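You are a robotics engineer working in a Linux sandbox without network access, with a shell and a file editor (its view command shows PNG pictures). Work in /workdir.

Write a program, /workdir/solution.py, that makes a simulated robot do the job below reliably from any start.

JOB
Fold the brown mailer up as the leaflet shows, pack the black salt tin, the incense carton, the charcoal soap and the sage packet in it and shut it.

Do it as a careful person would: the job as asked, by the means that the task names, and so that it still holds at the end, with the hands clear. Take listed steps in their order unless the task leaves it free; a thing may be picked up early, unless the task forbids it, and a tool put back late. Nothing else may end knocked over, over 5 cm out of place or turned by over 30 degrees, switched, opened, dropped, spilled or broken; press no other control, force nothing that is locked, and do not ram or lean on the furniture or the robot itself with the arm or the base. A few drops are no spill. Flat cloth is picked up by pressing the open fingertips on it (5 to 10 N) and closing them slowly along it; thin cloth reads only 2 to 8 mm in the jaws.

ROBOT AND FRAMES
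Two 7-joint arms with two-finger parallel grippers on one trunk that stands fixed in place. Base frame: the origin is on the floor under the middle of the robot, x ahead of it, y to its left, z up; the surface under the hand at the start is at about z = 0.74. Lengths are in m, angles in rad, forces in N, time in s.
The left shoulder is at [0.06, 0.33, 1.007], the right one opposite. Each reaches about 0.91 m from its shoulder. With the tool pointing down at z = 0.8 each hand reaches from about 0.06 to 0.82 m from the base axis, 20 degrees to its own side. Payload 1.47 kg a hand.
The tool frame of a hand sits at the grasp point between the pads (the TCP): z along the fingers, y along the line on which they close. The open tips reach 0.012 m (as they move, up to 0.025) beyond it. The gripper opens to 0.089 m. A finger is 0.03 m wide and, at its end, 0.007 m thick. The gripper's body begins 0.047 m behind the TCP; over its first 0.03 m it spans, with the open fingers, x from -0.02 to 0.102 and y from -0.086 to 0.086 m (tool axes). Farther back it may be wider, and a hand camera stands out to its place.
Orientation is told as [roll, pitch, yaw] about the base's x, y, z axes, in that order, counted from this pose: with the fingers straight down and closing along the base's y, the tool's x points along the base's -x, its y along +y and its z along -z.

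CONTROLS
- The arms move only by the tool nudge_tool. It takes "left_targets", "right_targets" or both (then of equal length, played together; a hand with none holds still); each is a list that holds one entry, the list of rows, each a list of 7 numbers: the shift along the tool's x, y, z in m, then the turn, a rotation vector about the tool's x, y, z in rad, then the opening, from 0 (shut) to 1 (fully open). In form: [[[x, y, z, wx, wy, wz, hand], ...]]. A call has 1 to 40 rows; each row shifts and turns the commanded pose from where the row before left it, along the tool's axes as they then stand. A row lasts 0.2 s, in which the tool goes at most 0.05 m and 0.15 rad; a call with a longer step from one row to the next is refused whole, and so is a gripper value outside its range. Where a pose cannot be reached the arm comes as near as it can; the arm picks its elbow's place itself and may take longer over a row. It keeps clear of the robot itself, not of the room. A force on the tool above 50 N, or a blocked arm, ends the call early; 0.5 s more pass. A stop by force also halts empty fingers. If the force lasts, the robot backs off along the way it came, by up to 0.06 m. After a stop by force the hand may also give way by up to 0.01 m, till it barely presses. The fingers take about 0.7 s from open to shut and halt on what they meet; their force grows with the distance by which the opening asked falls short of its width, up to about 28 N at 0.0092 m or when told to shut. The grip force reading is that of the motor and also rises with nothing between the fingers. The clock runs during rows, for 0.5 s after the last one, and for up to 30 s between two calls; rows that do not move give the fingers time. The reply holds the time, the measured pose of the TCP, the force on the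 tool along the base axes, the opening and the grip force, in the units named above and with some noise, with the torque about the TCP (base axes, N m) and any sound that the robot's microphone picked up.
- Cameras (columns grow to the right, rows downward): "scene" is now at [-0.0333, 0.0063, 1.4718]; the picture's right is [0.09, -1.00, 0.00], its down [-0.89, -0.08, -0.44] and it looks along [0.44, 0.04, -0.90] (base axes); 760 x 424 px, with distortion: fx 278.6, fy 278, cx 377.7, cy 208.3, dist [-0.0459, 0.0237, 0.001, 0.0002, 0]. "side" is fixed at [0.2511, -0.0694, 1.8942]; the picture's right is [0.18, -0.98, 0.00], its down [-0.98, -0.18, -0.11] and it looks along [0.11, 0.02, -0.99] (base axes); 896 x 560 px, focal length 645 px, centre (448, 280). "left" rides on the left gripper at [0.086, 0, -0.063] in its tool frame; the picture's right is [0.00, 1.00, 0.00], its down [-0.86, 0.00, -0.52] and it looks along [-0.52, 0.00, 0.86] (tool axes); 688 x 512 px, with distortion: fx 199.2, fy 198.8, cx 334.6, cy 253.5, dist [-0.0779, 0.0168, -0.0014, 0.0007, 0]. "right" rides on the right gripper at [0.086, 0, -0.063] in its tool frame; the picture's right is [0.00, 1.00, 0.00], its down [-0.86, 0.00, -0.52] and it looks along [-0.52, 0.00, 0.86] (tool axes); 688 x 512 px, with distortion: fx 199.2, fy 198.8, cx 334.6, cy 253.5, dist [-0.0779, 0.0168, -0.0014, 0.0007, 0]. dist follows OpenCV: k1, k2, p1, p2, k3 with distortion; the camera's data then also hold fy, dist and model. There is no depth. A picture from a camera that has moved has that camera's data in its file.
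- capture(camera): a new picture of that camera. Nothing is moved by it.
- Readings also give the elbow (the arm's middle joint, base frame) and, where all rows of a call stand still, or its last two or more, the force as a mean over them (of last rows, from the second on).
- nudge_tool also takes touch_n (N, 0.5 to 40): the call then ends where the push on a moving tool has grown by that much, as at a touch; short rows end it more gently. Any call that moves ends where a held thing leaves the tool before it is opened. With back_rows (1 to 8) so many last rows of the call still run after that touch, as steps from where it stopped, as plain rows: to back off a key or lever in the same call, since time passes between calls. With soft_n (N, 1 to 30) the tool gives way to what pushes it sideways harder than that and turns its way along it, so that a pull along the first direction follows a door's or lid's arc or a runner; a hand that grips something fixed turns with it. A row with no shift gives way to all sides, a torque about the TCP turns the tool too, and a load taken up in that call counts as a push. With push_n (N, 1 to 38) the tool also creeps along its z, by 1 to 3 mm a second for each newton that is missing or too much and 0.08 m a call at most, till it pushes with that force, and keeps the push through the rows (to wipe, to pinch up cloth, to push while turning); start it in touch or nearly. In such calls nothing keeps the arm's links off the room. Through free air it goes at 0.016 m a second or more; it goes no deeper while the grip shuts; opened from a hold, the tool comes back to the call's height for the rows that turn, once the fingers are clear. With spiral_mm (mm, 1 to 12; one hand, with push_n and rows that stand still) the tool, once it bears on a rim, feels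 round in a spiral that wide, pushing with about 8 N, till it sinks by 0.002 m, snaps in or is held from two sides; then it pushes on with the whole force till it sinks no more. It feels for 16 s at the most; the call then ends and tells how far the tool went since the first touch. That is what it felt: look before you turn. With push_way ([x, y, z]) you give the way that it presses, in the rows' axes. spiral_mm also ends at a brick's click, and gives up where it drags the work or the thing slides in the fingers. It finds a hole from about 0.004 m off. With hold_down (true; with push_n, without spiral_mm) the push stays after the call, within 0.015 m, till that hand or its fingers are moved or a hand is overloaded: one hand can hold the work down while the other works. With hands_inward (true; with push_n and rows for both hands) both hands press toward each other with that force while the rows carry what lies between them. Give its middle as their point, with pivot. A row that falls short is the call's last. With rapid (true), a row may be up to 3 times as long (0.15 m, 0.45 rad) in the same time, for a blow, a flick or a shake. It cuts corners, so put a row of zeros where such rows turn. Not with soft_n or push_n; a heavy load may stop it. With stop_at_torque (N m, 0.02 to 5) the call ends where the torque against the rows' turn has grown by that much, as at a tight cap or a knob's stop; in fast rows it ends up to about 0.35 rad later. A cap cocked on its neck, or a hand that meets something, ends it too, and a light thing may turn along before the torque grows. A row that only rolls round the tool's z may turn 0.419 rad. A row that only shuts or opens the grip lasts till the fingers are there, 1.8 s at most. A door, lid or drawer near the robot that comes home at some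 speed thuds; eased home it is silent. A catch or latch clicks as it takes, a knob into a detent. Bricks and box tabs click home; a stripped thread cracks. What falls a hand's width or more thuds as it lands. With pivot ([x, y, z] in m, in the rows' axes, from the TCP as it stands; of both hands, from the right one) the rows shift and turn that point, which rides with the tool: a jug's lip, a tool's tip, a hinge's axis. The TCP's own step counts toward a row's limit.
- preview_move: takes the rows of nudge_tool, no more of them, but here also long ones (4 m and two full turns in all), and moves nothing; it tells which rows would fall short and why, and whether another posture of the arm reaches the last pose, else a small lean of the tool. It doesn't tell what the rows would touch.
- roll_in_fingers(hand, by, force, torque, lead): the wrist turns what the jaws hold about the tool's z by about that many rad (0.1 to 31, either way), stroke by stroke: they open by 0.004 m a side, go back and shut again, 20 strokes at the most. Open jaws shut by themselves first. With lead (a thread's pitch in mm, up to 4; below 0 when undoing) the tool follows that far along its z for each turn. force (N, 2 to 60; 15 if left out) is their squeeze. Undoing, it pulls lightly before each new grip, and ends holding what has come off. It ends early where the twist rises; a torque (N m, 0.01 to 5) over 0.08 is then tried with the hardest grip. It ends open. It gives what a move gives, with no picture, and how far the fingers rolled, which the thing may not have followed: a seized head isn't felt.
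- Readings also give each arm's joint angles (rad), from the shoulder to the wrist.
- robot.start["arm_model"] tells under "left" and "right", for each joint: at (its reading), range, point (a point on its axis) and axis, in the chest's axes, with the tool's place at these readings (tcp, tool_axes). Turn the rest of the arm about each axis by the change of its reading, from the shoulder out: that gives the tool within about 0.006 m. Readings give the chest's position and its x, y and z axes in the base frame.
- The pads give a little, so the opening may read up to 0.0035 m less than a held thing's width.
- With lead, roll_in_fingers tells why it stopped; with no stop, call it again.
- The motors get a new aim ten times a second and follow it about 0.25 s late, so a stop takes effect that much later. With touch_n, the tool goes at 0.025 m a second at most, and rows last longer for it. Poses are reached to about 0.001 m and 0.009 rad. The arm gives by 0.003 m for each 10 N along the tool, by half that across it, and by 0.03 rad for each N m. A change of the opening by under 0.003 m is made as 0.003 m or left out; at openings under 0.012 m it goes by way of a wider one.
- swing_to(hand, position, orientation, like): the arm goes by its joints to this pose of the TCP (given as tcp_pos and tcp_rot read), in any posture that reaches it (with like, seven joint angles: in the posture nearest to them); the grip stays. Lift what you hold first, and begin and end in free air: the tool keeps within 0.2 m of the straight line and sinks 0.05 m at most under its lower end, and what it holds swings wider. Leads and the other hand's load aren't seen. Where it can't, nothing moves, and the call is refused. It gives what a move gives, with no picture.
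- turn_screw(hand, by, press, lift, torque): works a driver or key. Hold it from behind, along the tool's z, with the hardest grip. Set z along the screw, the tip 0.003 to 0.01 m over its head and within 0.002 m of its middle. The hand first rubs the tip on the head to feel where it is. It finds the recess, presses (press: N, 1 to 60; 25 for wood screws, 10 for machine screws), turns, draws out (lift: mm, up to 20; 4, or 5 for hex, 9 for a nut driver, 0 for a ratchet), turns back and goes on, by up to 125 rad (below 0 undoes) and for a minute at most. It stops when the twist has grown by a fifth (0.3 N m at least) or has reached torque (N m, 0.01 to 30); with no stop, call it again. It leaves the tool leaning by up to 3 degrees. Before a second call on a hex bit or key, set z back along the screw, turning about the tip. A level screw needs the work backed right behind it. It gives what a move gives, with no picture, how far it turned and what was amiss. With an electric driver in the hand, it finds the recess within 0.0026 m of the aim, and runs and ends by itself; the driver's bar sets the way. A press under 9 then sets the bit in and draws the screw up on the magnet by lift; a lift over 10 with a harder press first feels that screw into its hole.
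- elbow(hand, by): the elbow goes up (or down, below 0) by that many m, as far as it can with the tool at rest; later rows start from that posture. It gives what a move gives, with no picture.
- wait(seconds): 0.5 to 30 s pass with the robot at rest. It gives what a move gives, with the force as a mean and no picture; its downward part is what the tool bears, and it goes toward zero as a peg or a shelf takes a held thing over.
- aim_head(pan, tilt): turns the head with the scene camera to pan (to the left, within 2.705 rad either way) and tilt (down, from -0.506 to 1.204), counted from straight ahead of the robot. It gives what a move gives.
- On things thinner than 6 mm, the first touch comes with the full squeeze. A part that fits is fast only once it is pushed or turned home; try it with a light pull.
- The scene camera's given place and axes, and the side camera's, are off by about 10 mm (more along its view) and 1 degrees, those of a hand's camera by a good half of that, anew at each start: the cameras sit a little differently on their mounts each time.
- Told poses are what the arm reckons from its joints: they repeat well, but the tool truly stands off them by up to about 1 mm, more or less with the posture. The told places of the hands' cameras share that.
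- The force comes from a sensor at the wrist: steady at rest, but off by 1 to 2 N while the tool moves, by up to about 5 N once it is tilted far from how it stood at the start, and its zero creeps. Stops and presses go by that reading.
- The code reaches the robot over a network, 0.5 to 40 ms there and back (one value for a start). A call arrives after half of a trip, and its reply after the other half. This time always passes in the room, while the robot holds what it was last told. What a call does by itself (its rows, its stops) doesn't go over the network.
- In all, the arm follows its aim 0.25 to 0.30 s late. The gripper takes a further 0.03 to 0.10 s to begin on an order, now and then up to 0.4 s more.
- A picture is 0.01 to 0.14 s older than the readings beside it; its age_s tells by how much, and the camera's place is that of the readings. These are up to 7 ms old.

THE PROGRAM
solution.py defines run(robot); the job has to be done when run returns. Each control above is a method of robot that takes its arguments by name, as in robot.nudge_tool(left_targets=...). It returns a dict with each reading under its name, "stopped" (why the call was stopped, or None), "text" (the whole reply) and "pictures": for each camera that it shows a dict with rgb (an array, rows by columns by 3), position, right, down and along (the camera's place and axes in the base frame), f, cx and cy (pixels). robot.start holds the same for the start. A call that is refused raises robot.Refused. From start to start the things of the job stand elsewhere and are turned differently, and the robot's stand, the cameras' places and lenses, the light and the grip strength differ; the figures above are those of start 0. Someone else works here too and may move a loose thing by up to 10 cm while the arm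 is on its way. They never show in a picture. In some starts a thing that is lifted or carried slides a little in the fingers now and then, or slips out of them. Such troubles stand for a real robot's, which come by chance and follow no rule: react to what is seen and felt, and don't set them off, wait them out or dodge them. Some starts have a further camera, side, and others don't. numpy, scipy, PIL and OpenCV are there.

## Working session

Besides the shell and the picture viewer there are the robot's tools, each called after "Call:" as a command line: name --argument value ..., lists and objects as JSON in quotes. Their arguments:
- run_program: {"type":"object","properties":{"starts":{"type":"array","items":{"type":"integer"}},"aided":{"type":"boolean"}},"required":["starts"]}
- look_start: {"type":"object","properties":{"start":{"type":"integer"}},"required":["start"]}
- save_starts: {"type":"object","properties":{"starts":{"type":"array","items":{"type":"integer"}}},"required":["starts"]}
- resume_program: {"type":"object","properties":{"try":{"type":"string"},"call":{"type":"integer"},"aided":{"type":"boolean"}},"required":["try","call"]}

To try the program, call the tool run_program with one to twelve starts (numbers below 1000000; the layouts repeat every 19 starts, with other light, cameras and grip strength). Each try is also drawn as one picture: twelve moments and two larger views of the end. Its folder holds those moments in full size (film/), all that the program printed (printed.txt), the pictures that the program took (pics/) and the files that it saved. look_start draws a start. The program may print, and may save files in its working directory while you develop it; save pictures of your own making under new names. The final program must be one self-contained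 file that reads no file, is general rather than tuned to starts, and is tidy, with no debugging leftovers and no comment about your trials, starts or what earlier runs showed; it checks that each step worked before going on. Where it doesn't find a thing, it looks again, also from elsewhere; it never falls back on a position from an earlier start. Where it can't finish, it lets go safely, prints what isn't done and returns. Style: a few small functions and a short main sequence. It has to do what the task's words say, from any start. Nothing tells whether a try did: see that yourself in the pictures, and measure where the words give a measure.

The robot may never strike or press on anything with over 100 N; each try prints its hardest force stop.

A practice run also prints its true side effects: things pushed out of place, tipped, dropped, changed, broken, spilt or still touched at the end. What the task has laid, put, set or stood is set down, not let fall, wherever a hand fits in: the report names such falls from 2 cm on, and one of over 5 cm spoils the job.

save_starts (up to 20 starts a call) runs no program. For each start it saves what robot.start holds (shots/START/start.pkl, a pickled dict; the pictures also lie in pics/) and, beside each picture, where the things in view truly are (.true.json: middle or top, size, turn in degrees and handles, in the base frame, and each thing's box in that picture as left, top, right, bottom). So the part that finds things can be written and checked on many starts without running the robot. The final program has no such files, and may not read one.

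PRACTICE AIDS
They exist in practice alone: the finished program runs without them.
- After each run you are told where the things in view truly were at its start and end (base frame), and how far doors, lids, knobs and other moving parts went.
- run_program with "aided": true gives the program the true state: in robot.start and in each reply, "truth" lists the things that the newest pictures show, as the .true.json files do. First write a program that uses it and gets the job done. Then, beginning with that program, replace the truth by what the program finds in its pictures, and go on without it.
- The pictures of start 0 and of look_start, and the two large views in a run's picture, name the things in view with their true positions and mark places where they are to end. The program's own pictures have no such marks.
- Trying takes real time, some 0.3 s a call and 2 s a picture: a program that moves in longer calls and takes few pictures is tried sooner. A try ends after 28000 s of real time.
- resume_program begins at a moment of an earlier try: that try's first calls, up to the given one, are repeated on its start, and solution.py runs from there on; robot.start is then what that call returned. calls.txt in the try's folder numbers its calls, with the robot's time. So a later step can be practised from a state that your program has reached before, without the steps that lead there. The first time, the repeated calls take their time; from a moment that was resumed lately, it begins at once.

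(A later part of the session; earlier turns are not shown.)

```bash
cd /workdir && cat dev/f/see.py dev/f/room.py
```

```text
TABLE = .74         # height of the table top
BOARD = .003        # thickness of the mailer's board


def mirrored(half):
    return half + [(u, -v) for u, v in half[::-1]]


# The blank, laid flat: for each panel the one it hangs on, a point and the direction of that crease, and its outline.
PANELS = {
    'floor': (None, None, None, mirrored([(-.0563, .0932), (.0563, .0932)])),
    'front': ('floor', (-.0563, 0), (0, 1), mirrored([(-.111, .003), (-.1195, .01), (-.1195, .0898), (-.0563, .0898)])),
    'back': ('floor', (.0563, 0), (0, -1), mirrored([(.0563, .0898), (.1195, .0898)])),
    'lid': ('back', (.1195, 0), (0, -1), mirrored([(.1195, .082), (.229, .082)])),
    'tuck': ('lid', (.229, 0), (0, -1), mirrored([(.229, .077), (.269, .077), (.28, .072), (.2855, .061)]))}
for side, s in SIDE.items():
    for name, parent, outline in (
            ('wall', 'floor', [(-.058, .0932), (-.058, .1564), (.058, .1564), (.058, .0932)]),
            ('rim', side + ' wall', [(-.054, .1564), (-.054, .1631), (.054, .1631), (.054, .1564)]),
            ('lining', side + ' rim', [(-.054, .1631), (-.0505, .225), (.0505, .225), (.054, .1631)]),
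            ('front ear', 'front', [(-.1163, .0898), (-.1163, .12), (-.1, .1423), (-.06, .1423), (-.06, .0898)]),
            ('back ear', 'back', [(.06, .0898), (.06, .1423), (.1, .1423), (.1163, .12), (.1163, .0898)]),
            ('wing', 'lid', [(.1215, .082), (.127, .101), (.137, .114), (.153, .127), (.169, .136), (.204, .136), (.2215, .082)])):
        PANELS[f'{side} {name}'] = (parent, (0, s * outline[0][1]), (s, 0), [(u, s * v) for u, v in outline[::s]])


def along(outline, step):
    """Points along a clockwise outline, and the outward direction at each."""
    points, outward = [], []
    for a, b in zip(np.array(outline), np.roll(outline, -1, 0)):
        n = int(max(1, np.linalg.norm(b - a) / step))
        points += [(*(a + (b - a) * (i + .5) / n), 0) for i in range(n)]
        outward += [vec(a[1] - b[1], b[0] - a[0], 0) / np.linalg.norm(b - a)] * n
    return np.array(points), np.array(outward)


EDGES = {name: along(panel[3], .005) for name, panel in PANELS.items()}


def panels(place, angles):
    """Axes and origin of each panel, with the floor at place (x, y, yaw) and the creases folded by these angles."""
    out = {'floor': (rot('z', place[2]), vec(*place[:2], TABLE + BOARD / 2))}
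    for name, (parent, point, axis, _) in list(PANELS.items())[1:]:
        (R, t), Q, point = out[parent], turned(np.radians(angles.get(name, 0)) * vec(*axis, 0)), vec(*point, 0)
        out[name] = R @ Q, t + R @ (point - Q @ point)
    return out


def edges(place, angles):
    """Points on all panels' edges, with the outward direction and the panel's normal at each."""
    parts = [(EDGES[n][0] @ R.T + t, EDGES[n][1] @ R.T, np.tile(R[:, 2], (len(EDGES[n][0]), 1))) for n, (R, t) in panels(place, angles).items()]
    return [np.vstack(p) for p in zip(*parts)]


class View:
    """A picture from a hand's camera. Its mounting error (shift and turn) is shared by all its views."""

    def __init__(self, picture, mount):
        self.mount, self.position = mount, np.array(picture['position'])
        self.axes = np.array([picture[k] for k in ('right', 'down', 'along')])
        self.focal, self.centre = vec(picture['f'], picture.get('fy', picture['f'])), vec(picture['cx'], picture['cy'])
        self.dist = picture.get('dist', [0] * 5)
        self.rgb = cv2.GaussianBlur(picture['rgb'].astype(np.float32), (0, 0), .6)
        red, _, blue = cv2.split(self.rgb)
        self.brown, self.shade = (red - blue) / (red + blue + 40), np.log(self.rgb + 20)
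        table = self.sample(self.shade, self.project(np.mgrid[.3:.7:20j, -.5:.5:50j, TABLE:1].T.reshape(1, -1, 3)))[0]
        table = table[table[:, 1] > 4.5]
        if len(table):
            self.shade -= np.median(table[np.argsort(table[:, 0] - table[:, 2])[:len(table) // 2 + 1]], 0)

    def project(self, points):
        X = ((points - self.position) @ self.axes.T - self.mount[:3]) @ turned(self.mount[3:])
        x, y = (X[..., i] / np.maximum(X[..., 2], .01) for i in (0, 1))
        (k1, k2, p1, p2, k3), r = self.dist, x * x + y * y
        bent = np.stack([x * k + 2 * p1 * x * y + p2 * (r + 2 * x * x), y * k + p1 * (r + 2 * y * y) + 2 * p2 * x * y], -1)
        return np.clip(bent * self.focal + self.centre, -2000, 2000)

    def sample(self, image, pixels):
        """The image's values at these pixels; NaN beyond its border."""
        grid = pixels.reshape(-1, pixels.shape[-2], 2).astype(np.float32)
        out = cv2.remap(image, grid, None, cv2.INTER_LINEAR, borderValue=[np.nan] * 4)
        return out.reshape(pixels.shape[:-1] + image.shape[2:])

    def across(self, points, outward, normal):
        """Pixels of edge points, and the outward direction across the edge in the picture."""
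        at = self.project(points)
        run = self.project(points + np.cross(normal, outward) * 1e-4) - at
        way = run[..., ::-1] * (1, -1) / (np.linalg.norm(run, axis=-1, keepdims=True) + 1e-12)
        return at, way * np.sign(((self.project(points + outward * 1e-4) - at) * way).sum(-1, keepdims=True))

    def cover(self, points):
        """The part of the picture that the panels with these edge points fill."""
        cover = np.zeros_like(self.brown)
        for part in np.split(self.project(points), np.cumsum([len(e[0]) for e in EDGES.values()])[:-1]):
            cv2.fillConvexPoly(cover, cv2.convexHull(np.round(part * 16).astype(np.int32)), 1, shift=4)
        return cover

    def outline(self, place, angles, span):
        """Match the mailer's outline with the brown in the picture: which edge points, on which face, lie where."""
        points, outward, normal = edges(place, angles)
        at, way = self.across(points, outward, normal)
        face = np.sign(((self.project(points + normal * 1e-4) - at) * way).sum(1, keepdims=True)) * BOARD / 2
        at, steps = self.project(points + normal * face), np.arange(-span - 1.5, span + 1.6, .5)
        line = at[:, None] + way[:, None] * steps[:, None]
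        brown = self.sample(self.brown, line)
        fall = np.nan_to_num(brown[:, :-4] - brown[:, 4:])
        best = fall[:, 1:-1].argmax(1) + 1
        a, b, c = (fall[np.arange(len(at)), best + i] for i in (-1, 0, 1))
        offset = steps[best + 2] + .25 * (c - a) / np.maximum(2 * b - a - c, 1e-6)
        good = (b > .06) & (b >= np.maximum(a, c)) & (self.sample(self.cover(points), line)[:, steps >= 2].max(1) == 0)
        return good, face[good], (at + way * offset[:, None])[good], way[good]

    @cached_property
    def grain(self):
        """Direction (doubled) and strength of the edges on and round the brown parts of the picture."""
        down, right = np.gradient(self.shade, axis=(0, 1))
        slope, near = right + 1j * down, cv2.dilate((self.brown > .15).astype(np.uint8), np.ones((3, 3)))
        edge = (slope ** 2).sum(-1) / ((np.abs(slope) ** 2).sum(-1) + .1 ** 2) * near
        return np.dstack([edge.real, edge.imag]).astype(np.float32)

    @cached_property
    def board(self):
        """Above 0 where the picture shows board, below where it doesn't; 0 on the black fingers and the hand below them."""
        return np.clip((self.brown - .14) / .05, -.5, 1) * (self.rgb.max(-1) > 50) * (np.arange(len(self.rgb)) < 400)[:, None]

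    def panel_score(self, frames, name):
        """How well the picture shows those of a panel's free edges that no other panel hides."""
        (R, t), (flat, outward), (hinge, axis) = frames[name], EDGES[name], PANELS[name][1:3]
        points, outward = flat @ R.T + t, outward @ R.T
        seen = np.abs((flat[:, :2] - hinge) @ axis[::-1]) > .012
        for other, (Q, origin) in frames.items():
            p, eye = (points - origin) @ Q, (self.position - origin) @ Q
            k = p[:, 2:] / (p[:, 2:] - eye[2] + 1e-12)
            seen &= (k[:, 0] < .01) | (k[:, 0] > 1) | ((((p + (eye - p) * k)[:, None] - EDGES[other][0]) * EDGES[other][1]).sum(-1).max(1) > 0)
        at, way = self.across(points, outward, R[:, 2])
        length = np.linalg.norm(self.project(points + np.cross(R[:, 2], outward) * .005) - at, axis=1)
        grain = np.nan_to_num(self.sample(self.grain, at[:, None] + way[:, None] * np.arange(-2, 3)[:, None])) @ (1, 1j)
        return (((grain * (way @ (1, -1j))[:, None] ** 2).real.max(1) - .25) * np.minimum(length, 5))[seen].sum()


def fit_mailer(views, place, angles, loose=(), mounts=(), spans=(10, 5, 3, 2)):
    """Bring the model's outline onto the pictures, freeing the place, the loose angles and the given camera mounts.

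    Returns how many points of the outline fit, and the place."""
    angles, count = dict(angles), len(loose)
    first = np.r_[place, [angles[n] for n in loose], np.ravel(mounts)]
    scale = np.r_[.03, .03, 15, [.8] * count, [.02, .02, .02, .04, .04, .04] * len(mounts)]

    def misses(x, matches, slack):
        state = first + x * scale
        angles.update(zip(loose, state[3:]))
        for mount, value in zip(mounts, state[3 + count:].reshape(-1, 6)):
            mount[:] = value
        points, _, normal = edges(state[:3], angles)
        miss = np.concatenate([((v.project(points[good] + normal[good] * face) - at) * way).sum(1)
                               for v, (good, face, at, way) in zip(views, matches)])
        return np.r_[x, np.sign(miss) * slack * np.sqrt(np.log1p((miss / slack) ** 2))]

    x = np.zeros(len(first))
    for span in spans:
        matches = [v.outline((first + x * scale)[:3], angles, span) for v in views]
        x = least_squares(misses, x, args=(matches, span / 4), max_nfev=10).x
        miss = misses(x, matches, span)[len(x):]
    return (np.abs(miss) < 1).sum(), (first + x * scale)[:3]


def crease_angle(views, place, angles, name, expected):
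    """The angle of a crease at which the panels that hang on it match the pictures best; in doubt the expected."""
    def hanging(top):
        return [top] + [low for n, panel in PANELS.items() if panel[0] == top for low in hanging(n)]

    def score(angle):
        frames = panels(place, {**angles, name: angle})
        area = sum((view.cover(edges(place, {**angles, name: angle})[0]) * view.board).sum() for view in views)
        return sum(view.panel_score(frames, n) for view in views for n in hanging(name)) + area / 30 + 20 * (angle >= expected - 9)

    best = max(range(expected + 9, -10, -3), key=score)
    return best if best < expected - 9 else expected


def search_mailer(views, angles, place, spread):
    """Rough place of the mailer within this spread (x, y, yaw): where brown lies inside its edges and none outside."""
    points, outward, _ = (part[::7] for part in edges((0, 0, 0), angles))
    for step in (vec(.02, .02, 8), vec(.005, .005, 2)):
        xs, ys, yaws = (np.arange(c - h, c + h + d / 2, d) for c, h, d in zip(place, spread, step))
        shifts, best = np.stack(np.meshgrid(xs, ys, [0]), -1).reshape(-1, 1, 3), -np.inf
        probes = np.vstack([points - outward * step[0] * .8, points + outward * step[0] * .8])
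        for yaw in yaws:
            brown = np.array([v.sample(v.brown, v.project(probes @ rot('z', yaw).T + shifts)) for v in views])
            score = np.nan_to_num(np.clip(brown / .1 - 1, 0, 1), nan=.5).sum(0) @ np.repeat([1, -.6], len(points))
            if score.max() > best:
                best, place = score.max(), vec(*shifts[score.argmax(), 0, :2], yaw)
        spread = step
    return place


def block(long, wide):
    return mirrored([(-long / 2, wide / 2), (long / 2, wide / 2)])


def placed(points, place):
    return np.array(points)[..., :2] @ rot('z', place[2])[:2, :2].T + place[:2]


class Map:
    """What the views show of a level patch, seen from straight above: its edges and its colour."""

    def __init__(self, views, centre, half, z, cell):
        axes = [np.arange(c - h, c + h, cell) for c, h in zip(centre, half)]
        self.cell, self.grid = cell, np.stack(np.meshgrid(*axes, [z], indexing='ij'), -1)[:, :, 0]
        shades = np.array([view.sample(view.shade, view.project(self.grid)) for view in views])
        slope = (np.gradient(shades, axis=1) + 1j * np.gradient(shades, axis=2)) * (1 / cell)
        edges = (slope ** 2).sum(-1) * (1 / ((np.abs(slope) ** 2).sum(-1) + 30 ** 2))
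        self.edges = np.nansum(edges, 0) / np.maximum(np.isfinite(edges).sum(0), 1)
        self.colour = np.ma.median(np.ma.masked_invalid(shades), 0).filled(0)

    def like(self, colour):
        """How near each spot comes to this colour, from 0 to 1; brightness counts less, as things may glare."""
        off = cv2.GaussianBlur(self.colour, (0, 0), .005 / self.cell) - colour
        light = off.mean(-1)
        return 1 / (1 + ((off - light[..., None]) ** 2).sum(-1) / .12 ** 2 + (light / .4) ** 2)

    def match(self, outline, yaws, tint=None, allowed=1, sides=1):
        """Score and place (x, y, yaw) at which an outline (its weakest of so many sides) fits the edges, and its area a tint."""
        def total(image, kernel):
            return cv2.filter2D(image.astype(np.float32), -1, kernel.astype(np.float32), borderType=cv2.BORDER_CONSTANT)

        def agreement(rim):
            return (total(self.edges.real, rim.real) + total(self.edges.imag, rim.imag)) / np.abs(rim).sum()

        size, best = int(np.linalg.norm(outline, axis=1).max() / self.cell) + 3, (-1, None)
        for yaw in yaws:
            area = np.zeros((2 * size + 1,) * 2, np.float32)
            corners = placed(outline, vec(0, 0, yaw)) / self.cell + size
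            cv2.fillPoly(area, [np.round(corners[:, ::-1] * 16).astype(np.int32)], 1, shift=4)
            slope = np.dstack(np.gradient(cv2.GaussianBlur(area, (0, 0), .7))) @ (1, 1j)
            side = np.round((np.angle(slope, deg=True) - yaw) / 90) % sides
            score = np.min([agreement(slope ** 2 * (side == i)) for i in range(sides)], 0) * allowed
            if tint is not None:
                score *= total(tint, area / area.sum())
            if score.max() > best[0]:
                best = score.max(), vec(*self.grid.reshape(-1, 3)[score.argmax(), :2], yaw)
        return best


class Good:
    """One of the things to be packed: its shape and colour, how it is held and where it goes."""

    def __init__(self, name, outline, colour, width, spot, ahead, lean):
        self.name, self.outline, self.colour, self.width = name, outline, colour, width
        self.spot, self.ahead, self.lean = spot, ahead, lean
        self.round, self.place = len(outline) > 4, None


HIGH = .019         # height of all four things
MIDDLE = -.007      # where the soap lies in the box, between the tin and the carton
DISC = [(.0215 * np.cos(a), -.0215 * np.sin(a)) for a in np.arange(24) * np.pi / 12]     # the label on the tin
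DESK, STAND = (.58, 1.23), (.193, .42)      # sizes of the table and of the leaflet's foot


def goods():
    """In the order of packing. The jaws close along each outline's second axis; colours are relative to the table's."""
    return [Good('black salt tin', DISC, (-.58, -.65, -.77), .049, (.016, .008), 0, -15),
            Good('incense carton', block(.066, .036), (-.12, -.39, -.1), .036, (.016, -.029), .012, -8),
            Good('charcoal soap', block(.06, .038), (.12, .12, .09), .038, (.018, MIDDLE), .012, -9),
            Good('sage packet', block(.03, .072), (-.09, 0, -.21), .072, (-.031, 0), 0, 0)]


def apart(points, others):
    """Distance from each point to the nearest of the others, seen from above."""
    return cKDTree(np.reshape(others, (-1, np.shape(others)[-1]))[:, :2]).query(np.array(points)[..., :2])[0]


BODY = vec(*[(x, s * y, z) for s in (1, -1) for x, y, z in (        # corners of a hand and its camera, in tool axes
    (.105, .022, -.056), (.018, .086, -.045), (-.018, .086, -.045), (.037, .05, -.077), (-.058, .02, -.077), (-.04, .05, -.077))])
BLANK = edges((0, 0, 0), {})[0][::3]
BESIDE = np.mgrid[-.05:.131:.02, -.32:.321:.02].T.reshape(-1, 2)    # where the hands work low down beside the mailer


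class Room:
    """The table, the walls round it, the leaflet's stand and the things to be packed."""

    def __init__(self, views, blank):
        self.goods = goods()
        top = Map(views, (.5, 0), (.45, .85), TABLE, .005)
        self.desk = top.match(block(*DESK), [0])[1]
        self.front = self.desk[0] - DESK[0] / 2
        warm = np.clip((top.colour[..., 0] - top.colour[..., 2]) / .1, 0, 1) * (apart(top.grid, placed(BLANK, blank)) > .055)
        on_desk = (np.abs(top.grid[..., :2] - self.desk[:2]) < np.subtract(DESK, STAND) / 2 + .02).all(-1)
        self.stand = top.match(block(*STAND), range(-30, 31, 2), warm, on_desk)[1] - (.01, -.007, 0)

    def free(self, points):
        """How far points keep from the walls and the leaflet, which leans back."""
        h = points[..., 2] - TABLE if points.shape[-1] > 2 else 0
        u, v = np.moveaxis((points[..., :2] - self.stand[:2]) @ rot('z', self.stand[2])[:2, :2], -1, 0)
        leaflet = np.maximum(np.maximum(.5 * h - u - STAND[0] / 2, np.abs(v) - STAND[1] / 2), h - .28)
        return np.minimum(leaflet, np.minimum(self.front + DESK[0] - points[..., 0], DESK[1] / 2 - np.abs(points[..., 1] - self.desk[1])))

    def others(self, good):
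        return [g for g in self.goods if g is not good and g.place is not None]

    def find(self, good, views, centre=None):
        """Look for a thing's top on the whole table, or round a spot that the last view shows best; its place, or None."""
        top = Map(views, *((self.desk, np.divide(DESK, 2)) if centre is None else (centre, (.15, .15))), TABLE + HIGH, .0025)
        allowed = (self.free(top.grid) > .02) & (apart(top.grid, [(0, 0, 0)] + [g.place for g in self.others(good)]) > .03)
        score, place = top.match(good.outline, [0] if good.round else range(0, 180, 10), top.like(good.colour), allowed, 4)
        if score < .1:
            return None
        top = Map(views if centre is None else views[-1:], place, (.06, .06), TABLE + HIGH, .0007)
        return tuple(top.match(good.outline, [0] if good.round else place[2] + np.arange(-8, 9, 2), None, apart(top.grid, [place]) < .008)[1])

    def seek(self, good, views):
        place = self.find(good, views)
        if place is None:
            raise Stuck(f'the {good.name} is not to be seen')
        return place


def arm_length(hand, points):
    return apart(points, [(.06, SIDE[hand] * .33)])


def work_places(room):
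    """Where the mailer is best folded, in easy reach and with room for the hands: while its front wall lies flat, and after."""
    def first(place):
        return vec(max(place[0], room.front + .14), *place[1:])

    def fault(place):
        sides = room.free(placed([(u, v) for u in (-.05, .09) for v in np.arange(-.3, .41, .05)], place)).min()
        near, far = arm_length('left', placed([(-.095, .128), (.3, .025)], place))
        lacks = .02 - sides, .035 - room.free(placed(BLANK, first(place))).min(), far - .69, (.28 - near) * .3
        return np.maximum(0, lacks).sum() + .02 * np.hypot(2 * (place[0] - .39), place[1] - .04)

    best = min((vec(room.front + x, y, 0) for x in np.arange(.09, .205, .01) for y in np.arange(.03, .2, .01)), key=fault)
    return first(best), best


def slide_path(room, start, end):
    """Places through which the flat blank can slide, bowed aside as far as the leaflet and the walls demand."""
    end = end + (0, 0, 360 * np.round((start[2] - end[2]) / 360))
    t = np.linspace(0, 1, 25)[:, None]
    bow = np.minimum(1, 4 * np.minimum(t, 1 - t))

    def fault(path):
        points = np.array([placed(BLANK[::2], p) for p in path])
        free, over = room.free(points).min(1), room.front - points[..., 0].min(1)
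        return (np.maximum(0, min(.02, free[0]) - free).sum() + np.maximum(0, over - max(.05, over[0])).sum() * .3
                + .02 * np.linalg.norm(np.diff(path[:, :2], axis=0), axis=1).sum())

    return min((start + (end - start) * t + bow * (x, y, 0) for x in np.arange(-4, 4) * .025 for y in np.arange(-2, 7) * .025), key=fault)


PRESS = [(-.09, .05), (-.09, -.05), (.175, 0), (.255, 0), (0, .195), (0, -.195), (0, .125), (0, -.125)]


def stroke(room, path):
    """Two spots on the blank for the left and the right hand, and how much of the path they can take it along."""
    def usable(hand, spot):
        at = np.array([placed(spot, p) for p in path])
        p, R, _ = Frame((0, 0, 0)).pose((0, 0, 0), OUT[hand])
        body = (p + BODY * (1, .6, 1) @ R.T) + np.pad(at, ((0, 0), (0, 1)))[:, None]
        return ((at[:, 0] > room.front + .03) & (room.free(body).min(1) > .025) & (np.abs(arm_length(hand, at) - .47) < .21)
                & (SIDE[hand] * at[:, 1] > -.12)), at

    options = []
    for a, c in permutations(PRESS, 2):
        (left, p), (right, q) = usable('left', a), usable('right', c)
        span = np.linalg.norm(p[0] - q[0])
        good = left & right & (p[:, 1] - q[:, 1] > .16) & (np.abs(path[:, 2] - path[0, 2]) < 50) & (span > .24)
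        options.append((np.cumprod(good).sum(), span, a, c))
    count, _, a, c = max(options)
    return {'left': a, 'right': c}, path[:count]


def parking(room, good, busy, mailer):
    """A hand, and a free spot for a thing that lies in the way; a spot in the middle if only the far hand has room for it."""
    spots = np.mgrid[room.front + .05:.7:.01, -.55:.55:.01].T.reshape(-1, 2)
    crowded = 3 * (.11 - apart(spots, [g.place for g in room.others(good)]))

    def best(hand, *lacks):
        lacks += crowded, .14 - room.free(spots), np.abs(arm_length(hand, spots) - .48) - .15, -.05 - SIDE[hand] * spots[:, 1]
        fault = np.maximum(0, lacks).sum(0) + .02 * apart(spots, [good.place])
        return fault.min(), hand, spots[fault.argmin()]

    near, far = (best(hand, 3 * (.08 - apart(spots, busy))) for hand in (HANDS if good.place[1] > 0 else HANDS[::-1]))
    if abs(good.place[1]) < .05 and arm_length(far[1], good.place) < .68:
        return min(near, far)[1:]
    return (near if near[0] < far[0] + .015 else best(near[1], np.abs(spots[:, 1]), .13 - apart(spots, [mailer])))[1:]
```

```bash
cd /workdir && cat dev/f/mailer.py dev/f/pack.py dev/f/main.py
```

```text
class Mailer(Frame):
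    """The mailer as last seen: its origin is under the middle of its floor, u points to the lid, v to the left."""

    def __init__(self, b, place):
        super().__init__(place)
        self.b, self.angles = b, {}

    def look(self, expected=()):
        """Take a picture with each hand and bring the place up to date, given the creases' expected angles."""
        self.angles.update(expected)
        views = [self.b.view(h) for h in HANDS]
        starts = self.place, search_mailer(views, self.angles, self.place, vec(.1, .1, 32))
        near, far = (fit_mailer(views, start, self.angles, list(self.angles)) for start in starts)
        self.place = (far if far[0] > 1.3 * near[0] else near)[1]
        return views

    def measure(self, name, expected):
        """Look whether a crease rests at about the expected angle; returns that angle or the lesser one found."""
        before, views = self.place, self.look({name: expected})
        if crease_angle(views, self.place, self.angles, name, expected) != expected:
            self.place = before
            self.look({name: crease_angle(views, before, self.angles, name, expected)})
        return self.angles[name]

    def covers(self, place, margin=0.):
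        return (np.abs(np.subtract(place, self.place) @ self.R)[:2] < vec(.0563, .0932) + margin).all()


def survey(b, higher=0.):
    """Pictures of the whole table from both hands, each turned four ways."""
    views = []
    for hand in HANDS:
        b.rise(hand, TABLE + .38)
    for x, y, z, yaw in ((.36, .22, .39, 15), (.38, .25, .36, 90), (.36, .22, .29, 180), (.34, .18, .27, 270)):
        for hand in HANDS:
            b.swing(hand, Frame((0, 0, 0)).pose((x, SIDE[hand] * y, z + higher), SIDE[hand] * yaw, (0, 0), FULL))
        views += [b.view(h) for h in HANDS]
    return views


def calibrate(b, views):
    """Find the flat blank, and from its known shape how the cameras sit on the hands."""
    place = search_mailer(views[:2], {}, vec(.45, 0, 0), vec(.24, .4, 176))
    return fit_mailer(views, place, {}, mounts=list(b.mount.values()), spans=(12, 8, 4, 2, 2))[1]


def home(b, hand, M, yaw=None, over=.12):
    """Take a hand up and out to its own side, open it and set its posture afresh."""
    b.rise(hand, TABLE + over)
    p, R, gap = M.pose((-.03, SIDE[hand] * .26, .2), OUT[hand] if yaw is None else yaw, (0, 0), FULL)
    if abs(b.now[hand + '_joint angles'][6]) > 2:
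        b.travel(hand, [b.here(hand, (0, 0, max(0, p[2] - b.aim[hand][0][2])), gap)])
    else:
        Q = b.aim[hand][1]
        b.travel(hand, [(p, turned(np.cross(Q[:, 2], R[:, 2])) @ Q, gap)])
    b.swing(hand, (p, R, gap))


def slide(b, spots, path, force=6.5):
    """Press on the blank with both hands and take it along a path."""
    def poses(places, z):
        return {h: [Frame((*placed(spots[h], p), 0)).pose((0, 0, z[h]), OUT[h]) for p in places] for h in HANDS}

    b.go(poses(path[:1], dict.fromkeys(HANDS, .17)))
    for hand in HANDS:
        b.swing(hand, b.here(hand))
    b.go(poses(path[:1], dict.fromkeys(HANDS, .02)))
    b.go(poses(path[:1], dict.fromkeys(HANDS, -.005)), touch_n=3)
    z = {h: Frame(path[0]).tip(b.pose(h), 0)[2] for h in HANDS}
    for _ in range(3):
        z = {h: z[h] - (force - b.force(h)[2]) * .0004 for h in HANDS}
        b.go(poses(path[[0] * 3], z))
    b.go(poses(path, z), step=.005, touch_n=25)
    b.go(poses(path[-1:], dict.fromkeys(HANDS, .17)))


def make_room(b, M, room, first, later):
    """Slide the blank to where it can be folded, and first put aside what lies in the way."""
    for _ in range(20):
        for hand in HANDS:
            home(b, hand, Frame(first))
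        M.look()
        off = np.hypot(*(M.place - first)[:2]) > .01 or abs((M.place[2] + 180) % 360 - 180) > 3
        path = slide_path(room, M.place, first) if off else M.place[None]
        busy = np.vstack([placed(BLANK, p) for p in path] + [placed(BESIDE, later)])
        in_the_way = [g for g in room.goods if apart(g.place, busy) < .06]
        if in_the_way:
            park(b, M, room, in_the_way[0], busy)
        elif off:
            spots, path = stroke(room, path)
            if len(path) < 2:
                break
            slide(b, spots, path)
            M.place = path[-1]
        else:
            return
    raise Stuck('there is no room to fold the mailer')


def draw_near(b, M, place):
    """With its front wall up, the mailer can stand so near the table's edge that its far end is in easy reach."""
    for _ in range(3):
        if M.place[0] < place[0] + .012:
            return
        home(b, 'right', M)
        slide(b, {h: (0, SIDE[h] * .195) for h in HANDS}, np.linspace(M.place, place, 10))
        M.place = place
        for hand in HANDS:
            home(b, hand, M)
        M.look()
    raise Stuck('the mailer does not slide')


GRIP = .011         # height of the fingertips over the foot of a thing that they hold
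CARRY = .043        # and over the table while they carry it


class Slipped(Exception):
    """The thing has left the fingers."""


def grip_pose(good, place, z, gap):
    return Frame(place).pose((-good.ahead, 0, z), 0, (good.lean, 0), gap)


def cramped(M, room, points):
    """By how much these points of a hand come too near the walls, the leaflet or the mailer's upright parts."""
    mailer = edges(M.place, M.angles)[0]
    near = cKDTree(mailer * (mailer[:, 2:] > TABLE + .01)).query(points)[0].min()
    return max(0, .025 - room.free(points).min()) + max(0, .03 - near)


def best_grip(b, M, room, good, hand, spots=()):
    """The thing's place with the yaw at which the hand is freest, there and at any further spots."""
    others = [placed(along(g.outline, .01)[0], g.place) for g in room.others(good)] or [(0, 0)]

    def fault(yaw):
        total = .005 * abs((SIDE[hand] * yaw + 140) % 360 - 180) / 180
        for spot in (good.place, *spots):
            p, R, gap = grip_pose(good, (*spot[:2], yaw + b.arm[hand].swept(good.place, spot)), GRIP, min(good.width + .03, FULL))
            tips = p + vec(*[(x, y, .02) for x in (-.015, 0, .015) for y in (-gap / 2 - .006, gap / 2 + .006)]) @ R.T
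            total += cramped(M, room, np.vstack([tips, p + BODY @ R.T])) + max(0, .015 - apart(tips, np.vstack(others)).min())
            total += b.arm[hand].solve(p, R)[1]
        return total

    return vec(*good.place[:2], min(good.place[2] + np.arange(0, 360, 20 if good.round else 180), key=fault))


def hover(b, M, room, good, hand, spots):
    """Bring the open hand right over a thing, wherever it lies now; returns the place of the grip."""
    for _ in range(6):
        place = best_grip(b, M, room, good, hand, spots)
        b.rise(hand, TABLE + .21)
        b.swing(hand, grip_pose(good, place, .2, FULL))
        views = [b.view(hand)]
        b.move(hand, [grip_pose(good, place, .09, FULL)], touch_n=10)
        good.place = room.find(good, views + [b.view(hand)], place) or room.seek(good, survey(b, .05))
        turn = 0 if good.round else (good.place[2] - place[2] + 90) % 180 - 90
        if np.hypot(*np.subtract(good.place, place)[:2]) < .015 and abs(turn) < 12:
            return vec(*good.place[:2], place[2] + turn)
    raise Stuck(f'the {good.name} is out of reach')


def pick(b, M, room, good, hand, spots=()):
    """Grip a thing gently, with less play round it if a finger lands on a neighbour; returns the place of the grip."""
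    for play in (.03, .03, .014, .007, .014):
        place, wide = hover(b, M, room, good, hand, spots), min(good.width + play, FULL)
        b.move(hand, [grip_pose(good, place, .04, wide)])
        if b.move(hand, [grip_pose(good, place, GRIP, wide)], touch_n=6):
            continue
        b.move(hand, [b.here(hand, gap=good.width + .004)])
        for squeeze in (.003, .006):
            b.move(hand, [b.here(hand, gap=good.width - squeeze)] * 6)
            if b.now[hand + '_gripper_force'] > (12 if good.round else 3):
                break
        if b.holds(hand) and abs(b.now[hand + '_opening'] - good.width) < .005:
            b.carrying = hand
            return place
        b.move(hand, [b.here(hand, gap=wide)] * 3)
    raise Stuck(f'the {good.name} could not be picked up')


def carry(b, good, hand, way, **options):
    """Move with a thing in the fingers, and keep track of where it is."""
    (b.move if options else b.travel)(hand, way, **{'step': .02, **options})
    p, R = b.pose(hand)
    good.place = (*(p - R[:, 0] * good.ahead)[:2], np.degrees(np.arctan2(-R[0, 1], R[1, 1])))
    if not b.holds(hand):
        b.carrying = None
        raise Slipped


def set_down(b, good, hand, place, floor=0.):
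    """Lower a held thing till it stands, let go and rise; False if it is caught too high up to be let go."""
    carry(b, good, hand, [grip_pose(good, place, floor + CARRY, b.gap[hand])], touch_n=8)
    carry(b, good, hand, [grip_pose(good, place, floor + GRIP - .001, b.gap[hand])], step=.002, touch_n=4)
    if Frame(place).tip(b.pose(hand), good.width)[2] > floor + GRIP + HIGH + .004:
        return False
    b.carrying = None
    b.move(hand, [b.here(hand, gap=good.width + .005)] * 4)
    b.move(hand, [grip_pose(good, place, z, good.width + .005) for z in (.035, .09)], step=.01)
    return True


def park(b, M, room, good, busy):
    """Put a thing that lies in the way aside."""
    hand, spot = parking(room, good, busy, M.place)
    place = pick(b, M, room, good, hand, [spot])
    spot = (*spot, place[2] + b.arm[hand].swept(place, spot))
    with suppress(Slipped):
        carry(b, good, hand, [grip_pose(good, p, CARRY, b.gap[hand]) for p in (place, spot)])
        if not set_down(b, good, hand, spot):
            raise Stuck(f'the {good.name} could not be put aside')
        return
    hover(b, M, room, good, hand, ())


def bring(b, M, room, good, hand, place):
    """Carry a thing low over the table and round the lid to the side of the box, turn it square and lift it over the wall."""
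    s, gap = SIDE[hand], b.gap[hand]
    gate = M.pose((-.025, s * .255, CARRY + .005), s * 30, (good.lean, 0), gap)
    first, last = grip_pose(good, place, CARRY, gap), vec(*M.spot((-.025, s * .255))[:2])

    def route(via):
        return [first] + [grip_pose(good, (*p[:2], place[2] + b.arm[hand].swept(place, p)), CARRY, gap) for p in (via, last)]

    def fault(via):
        body = np.vstack([p + BODY @ R.T for (p, R, _), in b.steps({hand: route(via)}, .02, .13)])
        return cramped(M, room, body) + .02 * apart([place[:2], last], [via]).sum()

    carry(b, good, hand, route(min([last] + [M.spot((u, s * v)) for u in (.03, .07, .12, .2) for v in (.26, .29, .32)], key=fault)))
    b.swing(hand, gate)
    carry(b, good, hand, [b.here(hand)])
    carry(b, good, hand, [M.pose((-.03, s * .16, .09), s * 15, (good.lean, 0), gap), M.pose((-.025, s * .08, .09), 0, (good.lean, 0), gap),
                          grip_pose(good, M.spot(good.spot), .09, gap)])


def put_in(b, M, good, hand):
    """From over the box, set a thing down on its spot."""
    for _ in range(3):
        M.look()
        carry(b, good, hand, [grip_pose(good, M.spot(good.spot), .09, b.gap[hand])])
        if set_down(b, good, hand, M.spot(good.spot), BOARD):
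            return
        carry(b, good, hand, [b.here(hand, (0, 0, .04))])
    raise Stuck(f'the {good.name} does not go into the box')


def shove(b, M, good, hand):
    """The hand is too wide to set a thing down by a side wall: push it there by opening the fingers beside it."""
    def at(opened, z):
        first = good.spot[1] - np.sign(good.spot[1]) * (good.width / 2 + .016)
        return M.pose((.013, first + (MIDDLE - first) * opened, z), 0, (-12.5, 0), .05 * opened)

    b.move(hand, [at(0, .05)] * 4)
    if not b.move(hand, [at(0, .0145)], touch_n=6):
        b.move(hand, [at(opened, .0145) for opened in np.linspace(.08, 1, 14).repeat(2)])
    b.move(hand, [(*at(1, .09)[:2], b.gap[hand])], step=.01)


def fell_inside(b, M, room, good, hand):
    """After a slip: whether the thing has come down in the box."""
    b.rise(hand, TABLE + .16)
    seen = room.find(good, M.look()[::-SIDE[hand]], good.place)
    return M.covers(seen) if seen else M.covers(good.place, .02)


def pack(b, M, room, good):
    """Put a thing on its spot in the box."""
    for _ in range(5):
        hand = 'left' if good.place[1] > M.place[1] else 'right'
        place, inside = pick(b, M, room, good, hand), True
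        try:
            bring(b, M, room, good, hand, place)
            put_in(b, M, good, hand)
            if good in room.goods[:2]:
                shove(b, M, good, hand)
            b.move(hand, [b.here(hand, M.R @ vec(-.025, 0, .025))])
        except Slipped:
            inside = fell_inside(b, M, room, good, hand)
        home(b, hand, M, SIDE[hand] * 40)
        if inside:
            good.place = None
            return
    raise Stuck(f'the {good.name} could not be packed')


def get_ready(b):
    """Find the mailer, the room round it and the things; slide the mailer to where it can be folded."""
    views = survey(b)
    M = Mailer(b, calibrate(b, views))
    room = Room(views, M.place)
    for hand in HANDS:
        b.arm[hand].wide = DESK[1] / 2 + SIDE[hand] * room.desk[1] - .155
    for good in room.goods:
        good.place = room.find(good, views) or room.seek(good, survey(b, .05))
    first, later = work_places(room)
    make_room(b, M, room, first, later)
    M.place = calibrate(b, survey(b))
    return M, room, later


def let_go(b, hand):
    """Set down what the hand carries, open it a little and lift it clear."""
    if b.carrying == hand:
        b.touch(hand, (0, 0, -.1), 4)
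        b.carrying = None
    b.move(hand, [b.here(hand, gap=min(FULL, b.now[hand + '_opening'] + .008))] * 3)
    b.touch(hand, (0, 0, .1), 10)


def run(robot):
    b, left_to_do = Hands(robot), ['fold the mailer', *(f'pack the {good.name}' for good in goods()), 'shut the mailer']
    try:
        M, room, place = get_ready(b)
        fold_up(b, M, place)
        left_to_do.pop(0)
        for good in room.goods:
            pack(b, M, room, good)
            left_to_do.pop(0)
        shut(b, M)
    except (Stuck, robot.Refused) as why:
        for hand in HANDS:
            with suppress(Stuck, robot.Refused):
                let_go(b, hand)
        print(f'Stopped: {why}. Not done: {", ".join(left_to_do)}.')
```

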